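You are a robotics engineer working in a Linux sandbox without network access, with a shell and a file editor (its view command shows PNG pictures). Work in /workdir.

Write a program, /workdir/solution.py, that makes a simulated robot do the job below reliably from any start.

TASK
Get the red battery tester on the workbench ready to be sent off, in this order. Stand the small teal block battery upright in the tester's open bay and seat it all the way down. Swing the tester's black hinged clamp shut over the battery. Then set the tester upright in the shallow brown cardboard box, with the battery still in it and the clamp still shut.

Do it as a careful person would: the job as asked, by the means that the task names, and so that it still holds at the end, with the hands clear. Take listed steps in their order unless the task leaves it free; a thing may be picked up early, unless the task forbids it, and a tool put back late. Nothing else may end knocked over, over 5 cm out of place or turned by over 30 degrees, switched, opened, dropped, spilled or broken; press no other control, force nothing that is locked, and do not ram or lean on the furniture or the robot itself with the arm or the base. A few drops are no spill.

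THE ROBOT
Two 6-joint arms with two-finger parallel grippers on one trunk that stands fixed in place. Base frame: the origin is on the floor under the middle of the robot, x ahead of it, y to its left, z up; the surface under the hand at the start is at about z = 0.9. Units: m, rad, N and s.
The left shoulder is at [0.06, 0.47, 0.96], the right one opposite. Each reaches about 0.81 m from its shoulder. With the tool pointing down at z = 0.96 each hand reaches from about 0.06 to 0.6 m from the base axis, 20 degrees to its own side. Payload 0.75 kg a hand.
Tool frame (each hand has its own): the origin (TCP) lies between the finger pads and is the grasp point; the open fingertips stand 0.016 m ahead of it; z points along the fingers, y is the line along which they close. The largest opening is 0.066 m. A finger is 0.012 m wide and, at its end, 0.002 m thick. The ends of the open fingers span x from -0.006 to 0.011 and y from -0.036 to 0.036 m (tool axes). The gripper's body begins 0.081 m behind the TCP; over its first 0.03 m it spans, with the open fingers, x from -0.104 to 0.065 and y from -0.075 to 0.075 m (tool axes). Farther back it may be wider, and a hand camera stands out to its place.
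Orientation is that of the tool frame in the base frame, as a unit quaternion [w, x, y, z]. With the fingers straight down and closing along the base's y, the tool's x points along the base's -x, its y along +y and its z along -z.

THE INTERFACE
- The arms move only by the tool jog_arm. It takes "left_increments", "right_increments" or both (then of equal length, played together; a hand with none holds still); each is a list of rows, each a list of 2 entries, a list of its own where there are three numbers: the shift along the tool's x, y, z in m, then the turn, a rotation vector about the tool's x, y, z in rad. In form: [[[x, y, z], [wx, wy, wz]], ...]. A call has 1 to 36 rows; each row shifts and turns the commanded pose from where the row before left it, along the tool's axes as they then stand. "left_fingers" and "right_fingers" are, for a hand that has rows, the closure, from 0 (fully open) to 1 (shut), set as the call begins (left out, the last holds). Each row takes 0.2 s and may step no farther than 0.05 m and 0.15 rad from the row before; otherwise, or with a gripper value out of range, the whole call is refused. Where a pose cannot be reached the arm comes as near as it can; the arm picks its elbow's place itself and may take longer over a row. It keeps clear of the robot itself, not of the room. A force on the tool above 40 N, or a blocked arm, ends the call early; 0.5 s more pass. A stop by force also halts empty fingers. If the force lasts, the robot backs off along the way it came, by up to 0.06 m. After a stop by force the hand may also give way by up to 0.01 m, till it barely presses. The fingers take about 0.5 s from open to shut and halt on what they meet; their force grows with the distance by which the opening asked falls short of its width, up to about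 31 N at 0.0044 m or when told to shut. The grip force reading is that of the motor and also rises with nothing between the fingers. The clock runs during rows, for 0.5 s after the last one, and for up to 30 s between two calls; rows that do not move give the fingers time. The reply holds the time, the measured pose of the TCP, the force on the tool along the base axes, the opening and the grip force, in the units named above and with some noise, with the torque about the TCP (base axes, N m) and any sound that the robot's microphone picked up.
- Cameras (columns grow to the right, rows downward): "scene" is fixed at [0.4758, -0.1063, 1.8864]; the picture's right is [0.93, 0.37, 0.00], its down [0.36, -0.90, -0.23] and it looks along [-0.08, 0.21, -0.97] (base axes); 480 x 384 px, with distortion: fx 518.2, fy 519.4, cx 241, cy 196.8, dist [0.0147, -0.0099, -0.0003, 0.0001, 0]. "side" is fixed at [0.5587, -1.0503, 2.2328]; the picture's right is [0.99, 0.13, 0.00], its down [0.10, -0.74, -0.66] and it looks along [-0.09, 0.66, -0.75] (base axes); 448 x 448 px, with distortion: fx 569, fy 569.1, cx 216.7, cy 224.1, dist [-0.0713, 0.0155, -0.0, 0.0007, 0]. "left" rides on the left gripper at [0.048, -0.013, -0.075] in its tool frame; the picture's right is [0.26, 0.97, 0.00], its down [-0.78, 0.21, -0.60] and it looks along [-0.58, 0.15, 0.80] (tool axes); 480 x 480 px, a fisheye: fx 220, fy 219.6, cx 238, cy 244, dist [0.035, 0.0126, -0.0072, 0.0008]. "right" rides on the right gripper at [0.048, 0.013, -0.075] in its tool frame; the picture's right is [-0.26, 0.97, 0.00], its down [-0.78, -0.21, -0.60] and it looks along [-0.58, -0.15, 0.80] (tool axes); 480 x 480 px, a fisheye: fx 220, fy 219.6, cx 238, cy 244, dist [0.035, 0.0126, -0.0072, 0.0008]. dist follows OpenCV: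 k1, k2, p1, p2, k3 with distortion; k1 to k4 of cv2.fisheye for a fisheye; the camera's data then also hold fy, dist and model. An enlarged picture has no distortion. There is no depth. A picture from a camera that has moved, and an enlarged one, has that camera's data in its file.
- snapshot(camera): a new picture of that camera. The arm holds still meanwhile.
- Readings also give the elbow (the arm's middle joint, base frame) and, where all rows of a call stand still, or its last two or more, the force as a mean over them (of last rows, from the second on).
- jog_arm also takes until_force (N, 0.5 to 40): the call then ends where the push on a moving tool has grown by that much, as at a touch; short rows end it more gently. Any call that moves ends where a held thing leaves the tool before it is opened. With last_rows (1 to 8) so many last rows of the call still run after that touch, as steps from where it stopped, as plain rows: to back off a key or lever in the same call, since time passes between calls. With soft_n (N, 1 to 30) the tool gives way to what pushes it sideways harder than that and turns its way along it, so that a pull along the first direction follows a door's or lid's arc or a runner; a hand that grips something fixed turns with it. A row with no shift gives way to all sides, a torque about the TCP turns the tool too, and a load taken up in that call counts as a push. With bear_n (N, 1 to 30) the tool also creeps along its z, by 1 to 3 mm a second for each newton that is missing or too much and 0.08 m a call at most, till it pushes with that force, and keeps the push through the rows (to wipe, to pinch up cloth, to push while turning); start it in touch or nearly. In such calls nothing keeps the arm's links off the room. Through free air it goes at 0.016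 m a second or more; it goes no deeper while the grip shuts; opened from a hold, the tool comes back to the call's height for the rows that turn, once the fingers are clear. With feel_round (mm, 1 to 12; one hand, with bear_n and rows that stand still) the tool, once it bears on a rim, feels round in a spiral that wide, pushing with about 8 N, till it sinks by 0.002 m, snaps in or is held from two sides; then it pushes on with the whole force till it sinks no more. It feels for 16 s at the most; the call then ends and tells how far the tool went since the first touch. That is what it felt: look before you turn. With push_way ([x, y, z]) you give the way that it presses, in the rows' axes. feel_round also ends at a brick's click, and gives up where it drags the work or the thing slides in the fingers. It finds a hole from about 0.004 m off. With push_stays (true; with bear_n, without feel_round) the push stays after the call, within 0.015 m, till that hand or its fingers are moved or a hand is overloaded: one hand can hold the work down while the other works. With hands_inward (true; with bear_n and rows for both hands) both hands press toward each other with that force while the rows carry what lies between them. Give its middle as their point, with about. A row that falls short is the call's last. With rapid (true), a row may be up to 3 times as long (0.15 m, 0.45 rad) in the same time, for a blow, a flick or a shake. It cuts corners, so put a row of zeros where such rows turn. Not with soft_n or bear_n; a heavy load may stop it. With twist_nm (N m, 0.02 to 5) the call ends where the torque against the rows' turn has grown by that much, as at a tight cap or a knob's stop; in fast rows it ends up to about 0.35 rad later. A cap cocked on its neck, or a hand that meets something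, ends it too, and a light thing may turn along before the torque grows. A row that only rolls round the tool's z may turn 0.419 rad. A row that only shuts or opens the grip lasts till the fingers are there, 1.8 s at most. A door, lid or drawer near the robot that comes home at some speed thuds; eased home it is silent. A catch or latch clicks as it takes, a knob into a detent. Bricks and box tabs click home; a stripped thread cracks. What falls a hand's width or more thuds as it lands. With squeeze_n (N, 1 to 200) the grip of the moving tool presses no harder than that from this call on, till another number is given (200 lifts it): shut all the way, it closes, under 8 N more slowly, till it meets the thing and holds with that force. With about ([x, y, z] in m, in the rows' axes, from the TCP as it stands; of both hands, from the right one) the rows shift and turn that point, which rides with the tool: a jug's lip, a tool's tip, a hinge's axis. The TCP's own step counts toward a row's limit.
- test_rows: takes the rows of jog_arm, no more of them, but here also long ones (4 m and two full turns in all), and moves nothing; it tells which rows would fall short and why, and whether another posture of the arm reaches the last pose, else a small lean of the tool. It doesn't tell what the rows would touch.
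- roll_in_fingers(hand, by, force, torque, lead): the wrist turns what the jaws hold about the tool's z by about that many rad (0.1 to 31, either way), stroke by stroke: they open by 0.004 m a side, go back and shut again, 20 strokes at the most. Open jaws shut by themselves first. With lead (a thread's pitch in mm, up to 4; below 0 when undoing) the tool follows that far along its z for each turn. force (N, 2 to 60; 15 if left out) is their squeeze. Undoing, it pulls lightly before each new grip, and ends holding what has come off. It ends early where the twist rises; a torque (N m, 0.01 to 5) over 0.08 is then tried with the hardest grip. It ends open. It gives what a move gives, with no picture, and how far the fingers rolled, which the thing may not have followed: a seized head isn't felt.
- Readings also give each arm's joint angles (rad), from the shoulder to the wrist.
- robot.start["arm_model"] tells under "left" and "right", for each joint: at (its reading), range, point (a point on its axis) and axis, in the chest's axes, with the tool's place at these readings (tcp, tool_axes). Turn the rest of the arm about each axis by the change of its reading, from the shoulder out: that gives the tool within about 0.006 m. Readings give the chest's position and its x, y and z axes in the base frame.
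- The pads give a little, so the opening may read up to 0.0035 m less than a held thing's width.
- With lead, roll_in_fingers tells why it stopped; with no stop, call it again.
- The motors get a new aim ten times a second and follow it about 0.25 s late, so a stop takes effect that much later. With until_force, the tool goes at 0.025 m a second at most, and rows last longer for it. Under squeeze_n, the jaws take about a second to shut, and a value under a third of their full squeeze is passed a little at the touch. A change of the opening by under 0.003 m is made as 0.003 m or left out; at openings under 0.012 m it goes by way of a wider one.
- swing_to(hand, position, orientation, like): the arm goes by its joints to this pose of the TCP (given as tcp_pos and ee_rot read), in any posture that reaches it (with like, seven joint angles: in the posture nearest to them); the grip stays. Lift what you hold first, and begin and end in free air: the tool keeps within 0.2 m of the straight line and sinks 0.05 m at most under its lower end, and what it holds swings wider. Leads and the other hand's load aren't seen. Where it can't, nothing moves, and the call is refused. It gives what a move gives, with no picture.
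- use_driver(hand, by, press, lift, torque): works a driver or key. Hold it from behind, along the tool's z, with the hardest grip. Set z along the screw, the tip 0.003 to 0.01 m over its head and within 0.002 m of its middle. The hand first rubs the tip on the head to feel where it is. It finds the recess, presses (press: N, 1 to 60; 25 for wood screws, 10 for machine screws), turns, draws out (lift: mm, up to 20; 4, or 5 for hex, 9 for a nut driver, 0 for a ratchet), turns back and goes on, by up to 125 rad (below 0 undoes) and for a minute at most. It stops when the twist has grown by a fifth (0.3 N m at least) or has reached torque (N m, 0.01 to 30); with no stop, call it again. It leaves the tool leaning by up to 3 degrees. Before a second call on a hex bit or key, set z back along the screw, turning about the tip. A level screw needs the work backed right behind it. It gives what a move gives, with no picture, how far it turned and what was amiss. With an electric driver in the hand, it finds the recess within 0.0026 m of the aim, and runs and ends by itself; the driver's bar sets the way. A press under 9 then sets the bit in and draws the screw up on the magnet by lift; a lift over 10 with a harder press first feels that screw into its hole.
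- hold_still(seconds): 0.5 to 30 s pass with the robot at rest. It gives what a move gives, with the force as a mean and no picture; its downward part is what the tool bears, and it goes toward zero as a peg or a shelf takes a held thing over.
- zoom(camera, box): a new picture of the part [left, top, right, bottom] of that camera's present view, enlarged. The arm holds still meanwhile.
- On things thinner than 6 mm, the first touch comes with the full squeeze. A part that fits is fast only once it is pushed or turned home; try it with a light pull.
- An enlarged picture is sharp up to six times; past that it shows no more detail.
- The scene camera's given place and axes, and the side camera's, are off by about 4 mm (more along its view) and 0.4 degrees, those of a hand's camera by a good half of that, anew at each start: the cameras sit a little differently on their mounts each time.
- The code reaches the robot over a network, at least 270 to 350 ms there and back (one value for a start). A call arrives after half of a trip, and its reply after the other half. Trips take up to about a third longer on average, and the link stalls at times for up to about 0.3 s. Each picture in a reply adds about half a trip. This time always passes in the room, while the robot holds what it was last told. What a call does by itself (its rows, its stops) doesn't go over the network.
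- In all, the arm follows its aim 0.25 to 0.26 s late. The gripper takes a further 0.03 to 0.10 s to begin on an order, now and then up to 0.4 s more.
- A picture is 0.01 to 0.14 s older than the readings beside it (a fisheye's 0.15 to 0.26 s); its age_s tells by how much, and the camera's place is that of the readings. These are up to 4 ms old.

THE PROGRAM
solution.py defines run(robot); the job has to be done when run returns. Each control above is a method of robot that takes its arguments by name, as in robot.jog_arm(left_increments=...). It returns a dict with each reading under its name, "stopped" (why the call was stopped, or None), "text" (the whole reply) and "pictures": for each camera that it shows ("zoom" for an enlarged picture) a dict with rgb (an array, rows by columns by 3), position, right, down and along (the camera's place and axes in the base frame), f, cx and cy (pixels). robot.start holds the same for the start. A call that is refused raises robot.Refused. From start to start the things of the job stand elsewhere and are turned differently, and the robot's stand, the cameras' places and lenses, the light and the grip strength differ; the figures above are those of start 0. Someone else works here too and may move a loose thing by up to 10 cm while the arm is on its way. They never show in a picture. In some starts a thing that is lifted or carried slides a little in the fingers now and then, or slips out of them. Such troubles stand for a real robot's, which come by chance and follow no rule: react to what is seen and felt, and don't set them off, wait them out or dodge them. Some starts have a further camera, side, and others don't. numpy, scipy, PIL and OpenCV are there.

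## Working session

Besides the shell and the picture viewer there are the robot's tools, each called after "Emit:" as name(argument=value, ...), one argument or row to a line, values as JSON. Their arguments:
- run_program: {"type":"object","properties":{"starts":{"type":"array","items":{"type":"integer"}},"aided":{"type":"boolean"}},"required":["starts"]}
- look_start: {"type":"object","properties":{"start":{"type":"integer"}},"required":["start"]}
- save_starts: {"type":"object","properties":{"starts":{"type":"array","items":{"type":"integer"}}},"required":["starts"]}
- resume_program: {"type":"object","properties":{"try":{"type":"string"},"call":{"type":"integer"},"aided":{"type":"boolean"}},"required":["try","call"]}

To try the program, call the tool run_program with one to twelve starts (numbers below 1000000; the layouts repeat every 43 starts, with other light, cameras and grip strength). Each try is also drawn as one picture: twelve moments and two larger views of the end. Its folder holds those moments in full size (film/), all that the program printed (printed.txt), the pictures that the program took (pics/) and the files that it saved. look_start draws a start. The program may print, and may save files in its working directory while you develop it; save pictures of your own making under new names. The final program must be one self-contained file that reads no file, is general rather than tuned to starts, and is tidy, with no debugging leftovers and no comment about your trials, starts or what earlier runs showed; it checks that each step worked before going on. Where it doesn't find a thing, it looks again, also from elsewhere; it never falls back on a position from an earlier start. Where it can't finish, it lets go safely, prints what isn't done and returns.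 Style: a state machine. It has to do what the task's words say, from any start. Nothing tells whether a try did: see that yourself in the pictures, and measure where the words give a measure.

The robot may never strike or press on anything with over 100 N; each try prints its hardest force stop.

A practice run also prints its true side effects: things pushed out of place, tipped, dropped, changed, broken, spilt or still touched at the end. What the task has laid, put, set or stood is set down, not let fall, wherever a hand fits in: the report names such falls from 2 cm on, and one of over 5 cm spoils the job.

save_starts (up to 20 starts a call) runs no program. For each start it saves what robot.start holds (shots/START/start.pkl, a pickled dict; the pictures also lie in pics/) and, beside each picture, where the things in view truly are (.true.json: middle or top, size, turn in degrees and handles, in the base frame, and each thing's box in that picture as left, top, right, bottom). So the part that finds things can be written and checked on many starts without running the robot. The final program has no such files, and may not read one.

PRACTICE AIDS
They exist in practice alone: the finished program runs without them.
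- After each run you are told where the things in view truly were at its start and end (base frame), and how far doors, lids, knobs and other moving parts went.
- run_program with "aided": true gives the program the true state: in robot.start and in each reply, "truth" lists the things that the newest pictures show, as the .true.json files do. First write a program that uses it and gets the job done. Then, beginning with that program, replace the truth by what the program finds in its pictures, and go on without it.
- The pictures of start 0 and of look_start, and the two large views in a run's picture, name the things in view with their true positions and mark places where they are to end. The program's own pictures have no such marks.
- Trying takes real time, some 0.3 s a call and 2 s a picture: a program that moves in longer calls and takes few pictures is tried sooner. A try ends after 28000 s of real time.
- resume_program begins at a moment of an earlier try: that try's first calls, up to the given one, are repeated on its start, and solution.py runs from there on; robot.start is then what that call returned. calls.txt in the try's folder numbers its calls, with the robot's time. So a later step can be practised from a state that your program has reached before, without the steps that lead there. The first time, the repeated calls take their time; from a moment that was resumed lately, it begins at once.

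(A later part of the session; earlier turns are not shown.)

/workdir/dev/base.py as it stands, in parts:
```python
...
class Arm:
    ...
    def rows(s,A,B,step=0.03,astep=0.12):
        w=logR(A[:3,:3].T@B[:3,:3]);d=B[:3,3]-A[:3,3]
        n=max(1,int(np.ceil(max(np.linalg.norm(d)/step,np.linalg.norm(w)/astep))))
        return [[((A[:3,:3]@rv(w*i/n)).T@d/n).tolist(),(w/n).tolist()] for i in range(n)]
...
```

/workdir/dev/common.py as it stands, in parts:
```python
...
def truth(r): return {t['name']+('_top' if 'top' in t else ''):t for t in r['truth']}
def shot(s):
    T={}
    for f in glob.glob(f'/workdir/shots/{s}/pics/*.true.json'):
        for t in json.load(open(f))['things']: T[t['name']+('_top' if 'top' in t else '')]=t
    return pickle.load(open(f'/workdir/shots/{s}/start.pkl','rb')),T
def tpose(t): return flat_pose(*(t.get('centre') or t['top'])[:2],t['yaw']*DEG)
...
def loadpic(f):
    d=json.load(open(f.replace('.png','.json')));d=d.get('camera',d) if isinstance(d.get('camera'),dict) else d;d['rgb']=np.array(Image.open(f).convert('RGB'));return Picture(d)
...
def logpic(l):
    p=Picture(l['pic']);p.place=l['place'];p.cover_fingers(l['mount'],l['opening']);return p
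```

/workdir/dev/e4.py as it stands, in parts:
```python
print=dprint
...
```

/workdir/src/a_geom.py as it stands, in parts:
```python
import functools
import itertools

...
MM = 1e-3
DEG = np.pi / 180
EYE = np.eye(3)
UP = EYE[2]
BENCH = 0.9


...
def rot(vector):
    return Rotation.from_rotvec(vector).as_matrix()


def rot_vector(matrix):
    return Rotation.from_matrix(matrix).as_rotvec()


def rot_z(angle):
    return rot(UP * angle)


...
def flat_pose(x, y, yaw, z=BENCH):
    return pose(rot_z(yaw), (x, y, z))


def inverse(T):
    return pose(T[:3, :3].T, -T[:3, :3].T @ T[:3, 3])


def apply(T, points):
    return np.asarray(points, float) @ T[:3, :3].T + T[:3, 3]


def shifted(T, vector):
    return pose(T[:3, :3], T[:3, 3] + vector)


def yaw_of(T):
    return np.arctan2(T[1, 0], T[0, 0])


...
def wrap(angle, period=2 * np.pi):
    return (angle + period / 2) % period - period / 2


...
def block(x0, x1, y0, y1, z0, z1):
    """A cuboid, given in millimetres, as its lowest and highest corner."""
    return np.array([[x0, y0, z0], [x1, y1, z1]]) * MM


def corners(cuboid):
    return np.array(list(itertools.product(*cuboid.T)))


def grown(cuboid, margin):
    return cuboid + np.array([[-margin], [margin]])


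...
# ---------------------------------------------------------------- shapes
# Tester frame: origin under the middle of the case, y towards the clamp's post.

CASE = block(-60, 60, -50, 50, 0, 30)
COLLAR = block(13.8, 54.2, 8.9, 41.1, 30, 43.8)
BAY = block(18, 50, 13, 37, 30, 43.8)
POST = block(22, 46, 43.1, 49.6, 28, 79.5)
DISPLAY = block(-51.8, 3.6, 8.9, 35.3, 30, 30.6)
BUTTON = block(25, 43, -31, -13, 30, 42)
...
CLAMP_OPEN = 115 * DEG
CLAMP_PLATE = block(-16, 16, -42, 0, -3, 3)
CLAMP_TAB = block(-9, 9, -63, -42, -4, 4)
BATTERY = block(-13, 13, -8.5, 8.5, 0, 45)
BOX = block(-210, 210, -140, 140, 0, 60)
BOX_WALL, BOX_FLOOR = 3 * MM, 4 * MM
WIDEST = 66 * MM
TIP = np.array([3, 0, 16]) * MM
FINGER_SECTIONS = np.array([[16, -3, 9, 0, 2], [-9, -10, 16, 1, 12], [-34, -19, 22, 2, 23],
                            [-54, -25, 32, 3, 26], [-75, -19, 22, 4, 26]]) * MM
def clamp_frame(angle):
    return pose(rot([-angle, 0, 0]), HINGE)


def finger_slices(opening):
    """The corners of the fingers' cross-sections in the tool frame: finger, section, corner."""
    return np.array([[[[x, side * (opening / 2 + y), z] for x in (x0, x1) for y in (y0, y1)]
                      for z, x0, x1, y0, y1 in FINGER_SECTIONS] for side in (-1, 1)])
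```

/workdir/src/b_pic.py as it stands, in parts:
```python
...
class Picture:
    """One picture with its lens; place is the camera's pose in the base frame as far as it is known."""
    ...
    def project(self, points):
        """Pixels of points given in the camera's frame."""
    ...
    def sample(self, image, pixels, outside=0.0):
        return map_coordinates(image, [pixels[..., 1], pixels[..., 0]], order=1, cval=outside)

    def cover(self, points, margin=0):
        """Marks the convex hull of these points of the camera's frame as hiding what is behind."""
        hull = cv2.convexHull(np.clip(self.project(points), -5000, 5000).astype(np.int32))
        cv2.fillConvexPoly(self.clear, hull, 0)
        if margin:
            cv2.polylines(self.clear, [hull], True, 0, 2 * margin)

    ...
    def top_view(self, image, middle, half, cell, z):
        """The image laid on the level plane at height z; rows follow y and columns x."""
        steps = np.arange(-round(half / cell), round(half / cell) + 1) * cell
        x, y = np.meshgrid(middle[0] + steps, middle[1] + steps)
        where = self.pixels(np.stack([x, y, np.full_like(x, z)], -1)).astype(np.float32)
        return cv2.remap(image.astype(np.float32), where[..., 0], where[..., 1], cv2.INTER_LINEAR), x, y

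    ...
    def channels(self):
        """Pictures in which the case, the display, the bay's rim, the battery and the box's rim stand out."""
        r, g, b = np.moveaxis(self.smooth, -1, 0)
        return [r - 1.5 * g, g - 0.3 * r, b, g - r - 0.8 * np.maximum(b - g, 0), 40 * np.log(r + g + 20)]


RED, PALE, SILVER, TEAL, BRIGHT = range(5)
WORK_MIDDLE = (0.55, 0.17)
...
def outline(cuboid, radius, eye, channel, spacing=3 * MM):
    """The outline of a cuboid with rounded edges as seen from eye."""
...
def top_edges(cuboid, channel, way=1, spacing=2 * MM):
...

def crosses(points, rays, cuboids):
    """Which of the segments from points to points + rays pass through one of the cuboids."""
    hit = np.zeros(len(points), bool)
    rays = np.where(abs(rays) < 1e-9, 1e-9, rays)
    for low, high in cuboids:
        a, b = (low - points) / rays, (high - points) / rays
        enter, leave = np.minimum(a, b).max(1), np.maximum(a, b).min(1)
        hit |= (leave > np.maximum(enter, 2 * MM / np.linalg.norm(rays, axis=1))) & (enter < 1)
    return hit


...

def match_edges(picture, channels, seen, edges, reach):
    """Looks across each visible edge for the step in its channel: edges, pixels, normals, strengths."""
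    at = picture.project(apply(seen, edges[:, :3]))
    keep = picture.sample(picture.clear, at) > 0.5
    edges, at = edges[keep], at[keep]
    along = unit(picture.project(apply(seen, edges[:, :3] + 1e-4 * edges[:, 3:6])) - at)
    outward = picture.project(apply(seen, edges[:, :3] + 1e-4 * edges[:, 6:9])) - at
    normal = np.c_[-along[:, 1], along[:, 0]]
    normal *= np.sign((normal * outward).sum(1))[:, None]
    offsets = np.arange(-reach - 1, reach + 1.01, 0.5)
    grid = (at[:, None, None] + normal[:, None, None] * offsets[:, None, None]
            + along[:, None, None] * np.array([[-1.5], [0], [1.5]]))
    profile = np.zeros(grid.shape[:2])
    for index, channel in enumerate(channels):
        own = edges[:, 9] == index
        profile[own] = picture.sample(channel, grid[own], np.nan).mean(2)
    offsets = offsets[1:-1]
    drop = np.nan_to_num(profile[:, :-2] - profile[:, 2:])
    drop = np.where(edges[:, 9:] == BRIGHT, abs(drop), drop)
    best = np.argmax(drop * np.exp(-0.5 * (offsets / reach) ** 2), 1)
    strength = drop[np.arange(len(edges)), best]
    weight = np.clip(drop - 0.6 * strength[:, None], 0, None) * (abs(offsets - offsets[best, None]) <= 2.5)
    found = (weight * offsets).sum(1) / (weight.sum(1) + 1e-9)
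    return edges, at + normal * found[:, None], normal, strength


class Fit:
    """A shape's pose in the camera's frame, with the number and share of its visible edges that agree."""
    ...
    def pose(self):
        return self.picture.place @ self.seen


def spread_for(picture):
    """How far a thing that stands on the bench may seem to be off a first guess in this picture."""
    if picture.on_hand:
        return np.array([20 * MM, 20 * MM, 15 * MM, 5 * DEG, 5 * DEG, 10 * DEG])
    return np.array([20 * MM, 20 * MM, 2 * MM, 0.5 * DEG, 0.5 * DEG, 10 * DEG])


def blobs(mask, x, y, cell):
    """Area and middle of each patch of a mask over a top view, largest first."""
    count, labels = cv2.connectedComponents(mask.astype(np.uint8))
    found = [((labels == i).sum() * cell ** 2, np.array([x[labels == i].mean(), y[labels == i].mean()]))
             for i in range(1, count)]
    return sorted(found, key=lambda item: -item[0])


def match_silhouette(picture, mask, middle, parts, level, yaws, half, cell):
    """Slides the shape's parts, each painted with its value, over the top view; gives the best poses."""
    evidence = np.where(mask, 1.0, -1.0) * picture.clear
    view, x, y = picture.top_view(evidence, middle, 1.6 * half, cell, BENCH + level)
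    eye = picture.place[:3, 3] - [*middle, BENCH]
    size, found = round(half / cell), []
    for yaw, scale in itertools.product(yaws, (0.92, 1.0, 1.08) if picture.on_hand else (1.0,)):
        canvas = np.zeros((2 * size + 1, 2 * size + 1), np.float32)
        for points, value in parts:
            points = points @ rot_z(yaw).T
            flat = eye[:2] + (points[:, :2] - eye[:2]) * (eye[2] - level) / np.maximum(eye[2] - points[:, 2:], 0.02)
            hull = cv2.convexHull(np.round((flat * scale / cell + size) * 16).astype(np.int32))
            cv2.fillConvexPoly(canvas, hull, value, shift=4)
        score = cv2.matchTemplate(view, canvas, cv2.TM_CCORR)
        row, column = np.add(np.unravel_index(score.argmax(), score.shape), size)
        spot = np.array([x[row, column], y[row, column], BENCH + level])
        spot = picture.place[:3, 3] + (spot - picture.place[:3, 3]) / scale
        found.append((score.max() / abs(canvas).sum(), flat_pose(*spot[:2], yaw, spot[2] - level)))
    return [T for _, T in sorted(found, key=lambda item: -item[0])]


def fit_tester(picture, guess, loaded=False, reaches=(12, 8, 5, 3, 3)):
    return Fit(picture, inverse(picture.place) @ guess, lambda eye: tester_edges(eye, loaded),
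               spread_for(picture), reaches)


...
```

View /workdir/pics/a.png

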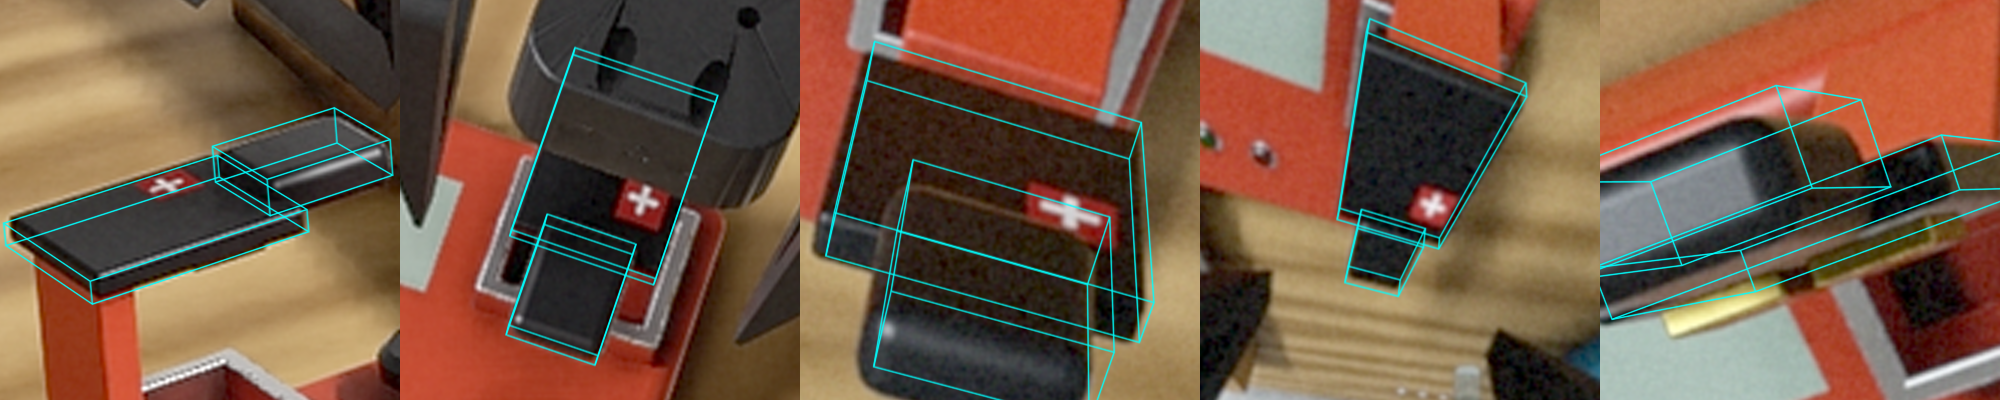

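```bash
cd /workdir; python3 - <<'EOF'
p='src/a_geom.py';s=open(p).read()
s=s.replace("import functools\n","import enum\nimport functools\n")
s=s.replace("CLAMP_PLATE = block(-16, 16, -42, 0, -3, 3)\nCLAMP_TAB = block(-9, 9, -63, -42, -4, 4)\n","CLAMP_PLATE = block(-15.5, 15.5, -42, -1, -4, 0)\nCLAMP_TAB = block(-9.5, 9.5, -63.5, -39, -2, 4.5)\n")
s=s.replace("BATTERY = block(-13, 13, -8.5, 8.5, 0, 45)\n","""BATTERY = block(-13, 13, -8.5, 8.5, 0, 45)
PLUS_LABEL = block(4, 10.5, -8.7, 8.7, 37, 43.5)
TERMINAL = np.array([6.4, 0, 47.5]) * MM
BATTERY_RESTS = [HERE, pose(rot([np.pi / 2, 0, 0]), (0, BATTERY[1, 2] / 2, BATTERY[1, 1])),
                 pose(rot([0, np.pi / 2, 0]), (-BATTERY[1, 2] / 2, 0, BATTERY[1, 0]))]
""")
s=s.replace("# Tester frame: origin under the middle of the case, y towards the clamp's post.\n","""# Tester frame: origin under the middle of the case, y towards the clamp's post.
# Battery frame: origin under its foot. In both, the plus mark lies towards x.
# A solid is a pose together with a cuboid.
""")
s=s.replace("BENCH = 0.9\n","HERE = np.eye(4)\nBENCH = 0.9\n")
s=s.replace('''def finger_slices(opening):''','''def clamp_solids(angle, T=HERE):
    return [(T @ clamp_frame(angle), part) for part in (CLAMP_PLATE, CLAMP_TAB)]


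def tester_solids(T, clamp):
    return [(T, part) for part in (CASE, COLLAR, POST, BUTTON)] + clamp_solids(clamp, T)


def box_solids(T):
    walls = []
    for axis, side in itertools.product((0, 1), (0, 1)):
        wall = BOX.copy()
        wall[1 - side, axis] = BOX[side, axis] + BOX_WALL * (1 - 2 * side)
        walls.append((T, wall))
    return walls


def finger_slices(opening):''')
open(p,'w').write(s)

p='src/b_pic.py';s=open(p).read()
a=s.index('def crosses(');b=s.index('def match_edges(')
s=s[:a]+'''def crosses(points, ends, solids):
    """Which of the segments from points to ends pass through one of the solids."""
    hit = np.zeros(len(points), bool)
    for T, (low, high) in solids:
        starts = apply(inverse(T), points)
        rays = apply(inverse(T), ends) - starts + 1e-12
        a, b = (low - starts) / rays, (high - starts) / rays
        enter, leave = np.minimum(a, b).max(1), np.maximum(a, b).min(1)
        hit |= (leave > np.maximum(enter, 2 * MM / np.linalg.norm(rays, axis=1))) & (enter < 1)
    return hit


def unhidden(rows, eye, in_front, behind=()):
    points = rows[:, :3]
    return rows[~crosses(points, eye, in_front) & ~crosses(points, 2 * points - eye, behind)]


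def tester_edges(eye, in_front=()):
    post, collar, button = ([(HERE, part)] for part in (POST, grown(COLLAR, -0.4 * MM), BUTTON))
    return unhidden(np.vstack([
        unhidden(outline(CASE, 5 * MM, eye, RED), eye, (), post + collar + button),
        unhidden(outline(POST, 0.5 * MM, eye, RED), eye, (), [(HERE, grown(CASE, MM))] + collar),
        unhidden(top_edges(DISPLAY, PALE), eye, post + collar),
        unhidden(top_edges(COLLAR, SILVER), eye, post),
        unhidden(top_edges(BAY, SILVER, -1), eye, post)]), eye, in_front)


def battery_edges(eye, in_front=()):
    return unhidden(outline(BATTERY, 1.5 * MM, eye, TEAL, 1.5 * MM), eye, in_front)


'''+s[b:]
s=s.replace('''    drop = np.where(edges[:, 9:] == BRIGHT, abs(drop), drop)
''','')
s=s.replace('''the battery and the box's rim stand out."""''','''the battery and the clamp stand out."""''')
s=s.replace("40 * np.log(r + g + 20)]","-25 * np.log(r + g + 20)]").replace("TEAL, BRIGHT = range(5)","TEAL, DARK = range(5)")
a=s.index('def fit_tester(')
s=s[:a]+'''def reaches_for(picture, point, most):
    """Ever narrower search widths in pixels, beginning with what this length measures at the point."""
    pixels = most * picture.focus[0] / np.linalg.norm(point - picture.place[:3, 3])
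    return np.clip(pixels * np.array([1, 0.75, 0.5, 0.3, 0.2, 0.1, 0.1]), 3, 28)


def fit_tester(picture, guess, in_front=(), spread=None, most=9 * MM):
    return Fit(picture, inverse(picture.place) @ guess, lambda eye: tester_edges(eye, in_front),
               spread_for(picture) if spread is None else spread, reaches_for(picture, guess[:3, 3], most))


def fit_battery(picture, guess, in_front=(), spread=(15, 15, 4, 2, 2, 10), most=7 * MM):
    """spread tells how far the guess may be off, in millimetres and degrees along the bench's axes."""
    spread = np.abs(np.reshape(spread, (2, 3)) @ abs(guess[:3, :3])) * [[MM], [DEG]]
    return Fit(picture, inverse(picture.place) @ guess, lambda eye: battery_edges(eye, in_front),
               spread.ravel(), reaches_for(picture, guess[:3, 3], most), BATTERY.mean(0))


# ---------------------------------------------------------------- finding the things

def on_bench(x, y):
    return (x > 0.28) & (x < 0.83) & (y < 0.6)


def search_tester(picture, in_front=(), level=0.0):
    """Finds the tester anywhere on the bench in this picture; gives its best fit, or None."""
    view, x, y = picture.top_view(picture.red() * picture.clear, WORK_MIDDLE, 0.5, 3 * MM, BENCH + CASE[1, 2])
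    mask = cv2.morphologyEx((view > 0.5).astype(np.uint8), cv2.MORPH_CLOSE, np.ones((5, 5)))
    patches = blobs(mask * on_bench(x, y), x, y, 3 * MM)
    if not patches or patches[0][0] < 15e-4:
        return None
    ring = corners(CASE + [[-0.012, -0.012, 0], [0.012, 0.012, 0]])
    parts = [(ring, -0.5), (corners(CASE), 0.5), (corners(DISPLAY), -1.5), (corners(BUTTON), -1.5),
             (corners(COLLAR)[1::2], -0.7), (corners(POST), 0.7)]
    guesses = match_silhouette(picture, picture.red(), patches[0][1], parts, CASE[1, 2],
                               np.arange(0, 360, 6) * DEG, 0.12, 2 * MM)
    other = next(T for T in guesses if abs(wrap(yaw_of(T) - yaw_of(guesses[0]))) > 30 * DEG)
    return max((fit_tester(picture, T, in_front) for T in guesses[:4] + [other]), key=lambda fit: fit.share)


def clamp_angle(picture, seen):
    """The angle at which the clamp's dark outline best fits the picture, and the share of it that does."""
    dark, scores = picture.channels()[DARK], []
    angles = np.arange(-4, 121, 2) * DEG
    for angle in angles:
        T = seen @ clamp_frame(angle)
        eye, parts = inverse(T)[:3, 3], [(HERE, grown(part, -0.5 * MM)) for part in (CLAMP_PLATE, CLAMP_TAB)]
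        edges = np.vstack([unhidden(outline(CLAMP_PLATE, MM, eye, DARK), eye, parts[1:], parts[1:]),
                           unhidden(outline(CLAMP_TAB, 2 * MM, eye, DARK, 1.5 * MM), eye, parts[:1], parts[:1])])
        inner, outer = (picture.project(apply(T, edges[:, :3] + way * 1.5 * MM * edges[:, 6:9])) for way in (-1, 1))
        clear = picture.sample(picture.clear, inner) * picture.sample(picture.clear, outer) > 0.5
        step = picture.sample(dark, inner[clear]) - picture.sample(dark, outer[clear])
        scores.append(np.clip(step / 20, -1, 1).sum() / max(clear.sum(), 0.5 * len(edges)))
    return angles[np.argmax(scores)], max(scores)


def battery_spots(pictures):
    """The places on the bench that look most like the battery, the likeliest first."""
    score, cell = 0.0, 3 * MM
    for picture in pictures:
        view, x, y = picture.top_view(picture.teal() * picture.clear, WORK_MIDDLE, 0.45, cell, BENCH + 24 * MM)
        score = score + np.clip(cv2.GaussianBlur(view, (0, 0), 4) - 2 * cv2.GaussianBlur(view, (0, 0), 14), 0, 0.3)
    score = cv2.GaussianBlur(score, (0, 0), 3) * on_bench(x, y)
    peaks = (score == cv2.dilate(score, np.ones((17, 17)))) & (score > 0.02)
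    return np.c_[x[peaks], y[peaks]][np.argsort(-score[peaks])]


def search_battery(picture, middle, floor=0.0):
    """Finds the battery near this place in a close picture, standing or lying; gives its best fit."""
    mask = cv2.morphologyEx(picture.teal().astype(np.uint8), cv2.MORPH_CLOSE, np.ones((25, 25)))
    fits = []
    for rest in BATTERY_RESTS:
        rest = shifted(rest, floor * UP)
        parts = [(apply(rest, corners(grown(BATTERY, 5 * MM))), -0.5), (apply(rest, corners(BATTERY)), 1.0)]
        guesses = match_silhouette(picture, mask, middle, parts, floor + 15 * MM, np.arange(0, 180, 7.5) * DEG,
                                   0.07, MM, (1.0,))
        other = next(T for T in guesses if abs(wrap(yaw_of(T) - yaw_of(guesses[0]), np.pi)) > 30 * DEG)
        fits += [fit_battery(picture, T @ rest) for T in (guesses[0], other)]
    return max(fits, key=lambda fit: fit.share * min(fit.count, 30))


def marked_way_round(fit):
    """Of the four poses that share the battery's outline, the one that its marks agree with, and its lead."""
    picture, middle = fit.picture, BATTERY.mean(0)
    red, teal, brown = (mask.astype(np.float32) for mask in (picture.red(), picture.teal(), picture.brown()))
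    label = np.array(list(itertools.product(*(np.linspace(*PLUS_LABEL[:, a], n) for a, n in enumerate((6, 2, 6))))))
    circle = rot(np.outer(np.arange(16) * np.pi / 8, UP))[:, 0]
    found = []
    for turn in (np.zeros(3), *(np.pi * EYE)):
        seen = fit.seen @ pose(rot(turn), middle - rot(turn) @ middle)

        def share(mask, points):
            shown = unhidden(points, inverse(seen)[:3, 3], [(HERE, grown(BATTERY, -0.1 * MM))])
            at = picture.project(apply(seen, shown))
            return (picture.sample(mask, at) * picture.sample(picture.clear, at)).sum() / len(points)

        metal = [[share(1 - np.maximum(teal, brown), TERMINAL * [side, 1, 1] + radius * MM * circle)
                  for radius in (1.5, 3.4)] for side in (1, -1)]
        found.append((3 * share(red, label) + (metal[0][0] + metal[1][0] + metal[1][1] - metal[0][1]) / 2, seen))
    found.sort(key=lambda item: -item[0])
    return picture.place @ found[0][1], found[0][0] - found[1][0]


def search_box(pictures):
    """Finds the box by the sharp lines of its rim and foot with plain brown inside; gives its pose and score."""
    cell, middle, layers = 2.5 * MM, np.array([0.55, -0.05]), 0.0
    for picture, level in itertools.product(pictures, (BOX[1, 2], BOX_FLOOR)):
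        def view(image):
            return picture.top_view(image, middle, 0.52, cell, BENCH + level)[0]

        known = cv2.erode(view(picture.clear), np.ones((7, 7)))
        brown = view(picture.brown())
        dark = view(picture.channels()[DARK])
        fine = dark - cv2.GaussianBlur(dark, (0, 0), 2.0)
        slope = cv2.Sobel(fine, -1, 1, 0) / 4 + 1j * cv2.Sobel(fine, -1, 0, 1) / 4
        lines = slope ** 2 / (abs(slope) ** 2 + 4) * known * cv2.blur(brown, (5, 5)) * (1.0 if level > 0.03 else 0.6)
        plain = known * brown * (0.25 - np.minimum(abs(cv2.GaussianBlur(dark, (0, 0), 1.5)
                                                       - cv2.GaussianBlur(dark, (0, 0), 6)) / 3, 0.6))
        layers = layers + np.dstack([lines.real, lines.imag, plain]).astype(np.float32)
    size, (long, short) = len(layers), np.round(BOX[1, :2] / cell - 0.6).astype(int)
    layers = cv2.GaussianBlur(layers, (0, 0), 1.0)
    best, found = -np.inf, None
    for yaw in np.arange(0, 180, 1.0) * DEG:
        turned = cv2.warpAffine(layers, cv2.getRotationMatrix2D((size // 2, size // 2), yaw / DEG, 1), (size, size))
        across = turned[..., 0] * np.cos(2 * yaw) + turned[..., 1] * np.sin(2 * yaw)
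        ends = cv2.blur(np.maximum(across, 0), (1, 2 * short + 1))
        sides = cv2.blur(np.maximum(-across, 0), (2 * long + 1, 1))
        score = sum(np.roll(ends, way * long, 1) + np.roll(sides, way * short, 0) for way in (-1, 1)) / 4
        score = (score + cv2.blur(turned[..., 2], (2 * long - 15, 2 * short - 15)))[short:-short, long:-long]
        if score.max() > best:
            row, column = np.add(np.unravel_index(score.argmax(), score.shape), (short, long)) - size // 2
            best, found = score.max(), flat_pose(*(middle + rot_z(yaw)[:2, :2] @ [column * cell, row * cell]), yaw)
    return found, best / len(pictures)


def find_obstacles(pictures, known):
    """Upright blocks around whatever else stands on the bench: what is not brown from any side."""
    cell, masks = 4 * MM, []
    for picture in pictures:
        clear = picture.clear.copy()
        for T, cuboid in known:
            picture.cover(apply(inverse(picture.place) @ T, corners(grown(cuboid, 6 * MM))), mask=clear)
        masks.append((clear, cv2.erode((picture.brown() * clear).astype(np.uint8), np.ones((3, 3)))))
    height, standing = 0.0, True
    for level in np.arange(1, 11) * 0.012:
        views = [[picture.top_view(mask, WORK_MIDDLE, 0.45, cell, BENCH + level) for mask in pair]
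                 for picture, pair in zip(pictures, masks)]
        x, y = views[0][0][1:]
        clear, brown = (np.sum([view[index][0] > 0.5 for view in views], 0) for index in (0, 1))
        standing = standing & (clear >= 2) & (brown == 0) & on_bench(x - 0.04, y) & on_bench(x, y)
        height = height + 0.012 * standing
    solids = []
    for low, high in ((0.02, 0.048), (0.055, 0.12)):
        count, labels = cv2.connectedComponents((height > low).astype(np.uint8))
        for own in (labels == index for index in range(1, count)):
            if own.sum() >= 6:
                middle, size, angle = cv2.minAreaRect(np.c_[x[own], y[own]].astype(np.float32))
                top = np.array([*(np.array(size) / 2 + cell), min(height[own].max(), high) + 0.006])
                solids.append((flat_pose(*middle, angle * DEG), np.array([top * [-1, -1, 0], top])))
    return solids
'''
s=s.replace('''    def cover(self, points, margin=0):''','''    def cover(self, points, margin=0, mask=None):''')
s=s.replace('''        cv2.fillConvexPoly(self.clear, hull, 0)
        if margin:
            cv2.polylines(self.clear, [hull], True, 0, 2 * margin)''','''        mask = self.clear if mask is None else mask
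        cv2.fillConvexPoly(mask, hull, 0)
        if margin:
            cv2.polylines(mask, [hull], True, 0, 2 * margin)''')
s=s.replace("def match_silhouette(picture, mask, middle, parts, level, yaws, half, cell):","def match_silhouette(picture, mask, middle, parts, level, yaws, half, cell, scales=(0.92, 1.0, 1.08)):")
s=s.replace("(0.92, 1.0, 1.08) if picture.on_hand else (1.0,)):","scales if picture.on_hand else (1.0,)):")
open(p,'w').write(s)
EOF
cat > dev/t4.py <<'EOF'
from common import *
o2=[];ims=[]
for s in range(43):
    st,T=shot(s);B=tpose(T['block battery']);X=tpose(T['ornament box_top'])
    P=[Picture(st['pictures']['scene'])]
    t0=time.time();F,sc=search_box(P[:1]);t1=time.time()-t0
    o2.append(f"{s}:{(F[0,3]-X[0,3])*1e3:.0f},{(F[1,3]-X[1,3])*1e3:.0f},{wrap(yaw_of(F)-yaw_of(X),np.pi)/DEG:.1f}({sc:.2f})")
print(' '.join(o2),t1)
for s in (3,14,21):
    for l in pickle.load(open(f'../runs/009_start{s}/log.pkl','rb')):
        p=logpic(l)
        if l['tag'] in('bat far','bat 80'):
            B=tpose(truth(l)['block battery']);t0=time.time();F=search_battery(p,B[:2,3]+.015);P,lead=marked_way_round(F)
            print(s,l['tag'],round(F.share,2),F.count,(P[:3,3]-B[:3,3])*1e3,rot_vector(B[:3,:3].T@P[:3,:3])/DEG,round(lead,2),round(time.time()-t0,2))
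        if l['tag']=='tester':
            F=search_tester(p);t0=time.time();a,sc=clamp_angle(p,F.seen);print(s,'clamp',a/DEG,sc,F.share,time.time()-t0)
for f in('008_start5/pics/033','008_start5/pics/032','008_start6/pics/007','008_start6/pics/028','008_start5/pics/031','008_start6/pics/002'):
    p=loadpic(f'../runs/{f}_zoom.png');p.on_hand=f[-3:] in('007','028','002','031');F=search_tester(p);a,sc=clamp_angle(p,F.seen);print(f,a/DEG,sc,F.share)
EOF
cd dev; python3 t4.py
```

```text
0:0,3,0.0(0.67) 1:-7,-8,0.0(0.83) 2:-7,3,0.0(0.50) 3:0,3,0.0(1.12) 4:-2,8,0.0(1.04) 5:0,3,0.0(0.60) 6:0,0,0.0(0.99) 7:13,5,0.0(1.01) 8:5,0,0.0(0.84) 9:5,1,0.0(0.80) 10:-4,-2,2.0(0.72) 11:5,-5,0.0(0.91) 12:-7,3,0.0(1.02) 13:-20,5,0.0(0.74) 14:-3,1,0.0(0.81) 15:3,5,0.0(0.93) 16:8,-8,0.0(0.99) 17:8,-3,0.0(0.88) 18:8,8,0.0(0.26) 19:-3,5,0.0(0.99) 20:-2,-8,0.0(0.67) 21:-7,0,0.0(0.87) 22:-2,5,0.0(0.61) 23:2,-7,2.0(0.63) 24:5,9,1.0(0.86) 25:0,-8,0.0(0.95) 26:2,-0,0.0(0.78) 27:5,3,0.0(1.07) 28:7,2,1.0(0.92) 29:0,-8,0.0(0.79) 30:2,9,1.0(0.42) 31:-2,8,0.0(1.05) 32:-2,8,0.0(0.89) 33:3,-5,0.0(0.79) 34:6,7,0.0(0.87) 35:-3,-10,1.0(0.78) 36:-5,4,1.0(0.78) 37:0,-8,0.0(1.02) 38:0,-8,0.0(0.80) 39:2,-3,-1.0(0.82) 40:-4,-7,0.0(0.84) 41:0,3,0.0(0.70) 42:-2,7,0.0(0.69) 0.6752204895019531
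3 clamp 2.0 0.49638797618724684 0.8941504178272981 0.1440117359161377
3 bat far 1.0 102 [-1.1066 -6.9155 -2.4127] [-0.0574 -0.1322 -2.461 ] 0.8 0.28
3 bat 80 1.0 102 [-2.5094 -5.3792 -4.4686] [ 1.0114 -0.8327 -3.6214] 2.11 0.29
14 clamp 116.00000000000001 0.8227353 0.9355828220858896 0.14011240005493164
14 bat far 0.91 93 [ 3.8179 -2.8701 -2.9778] [ 0.4248  0.1203 -0.1715] 1.68 0.27
14 bat 80 1.0 102 [-1.3545 -2.1951 -3.3311] [-0.094  -0.1974 -0.4843] 1.98 0.28
21 clamp 59.99999999999999 0.408625 0.9362880886426593 0.14146041870117188
21 bat far 0.82 84 [ 1.276   3.7809 -0.4364] [-0.1655  0.808   2.4564] 1.38 0.27
21 bat 80 1.0 102 [ 1.9979  8.7688 -1.7966] [0.6358 0.434  2.8902] 1.93 0.28
008_start5/pics/033 -2.0 0.5694540463961087 0.8994082840236687
008_start5/pics/032 0.0 0.4788434444329677 0.7027027027027027
008_start6/pics/007 112.0 0.9626416192538496 0.9074733096085409
008_start6/pics/028 0.0 0.9551639786685806 0.7033333333333334
008_start5/pics/031 0.0 0.7588442147496235 0.6895424836601307
008_start6/pics/002 114.0 0.6207945206586052 0.8618421052631579
```

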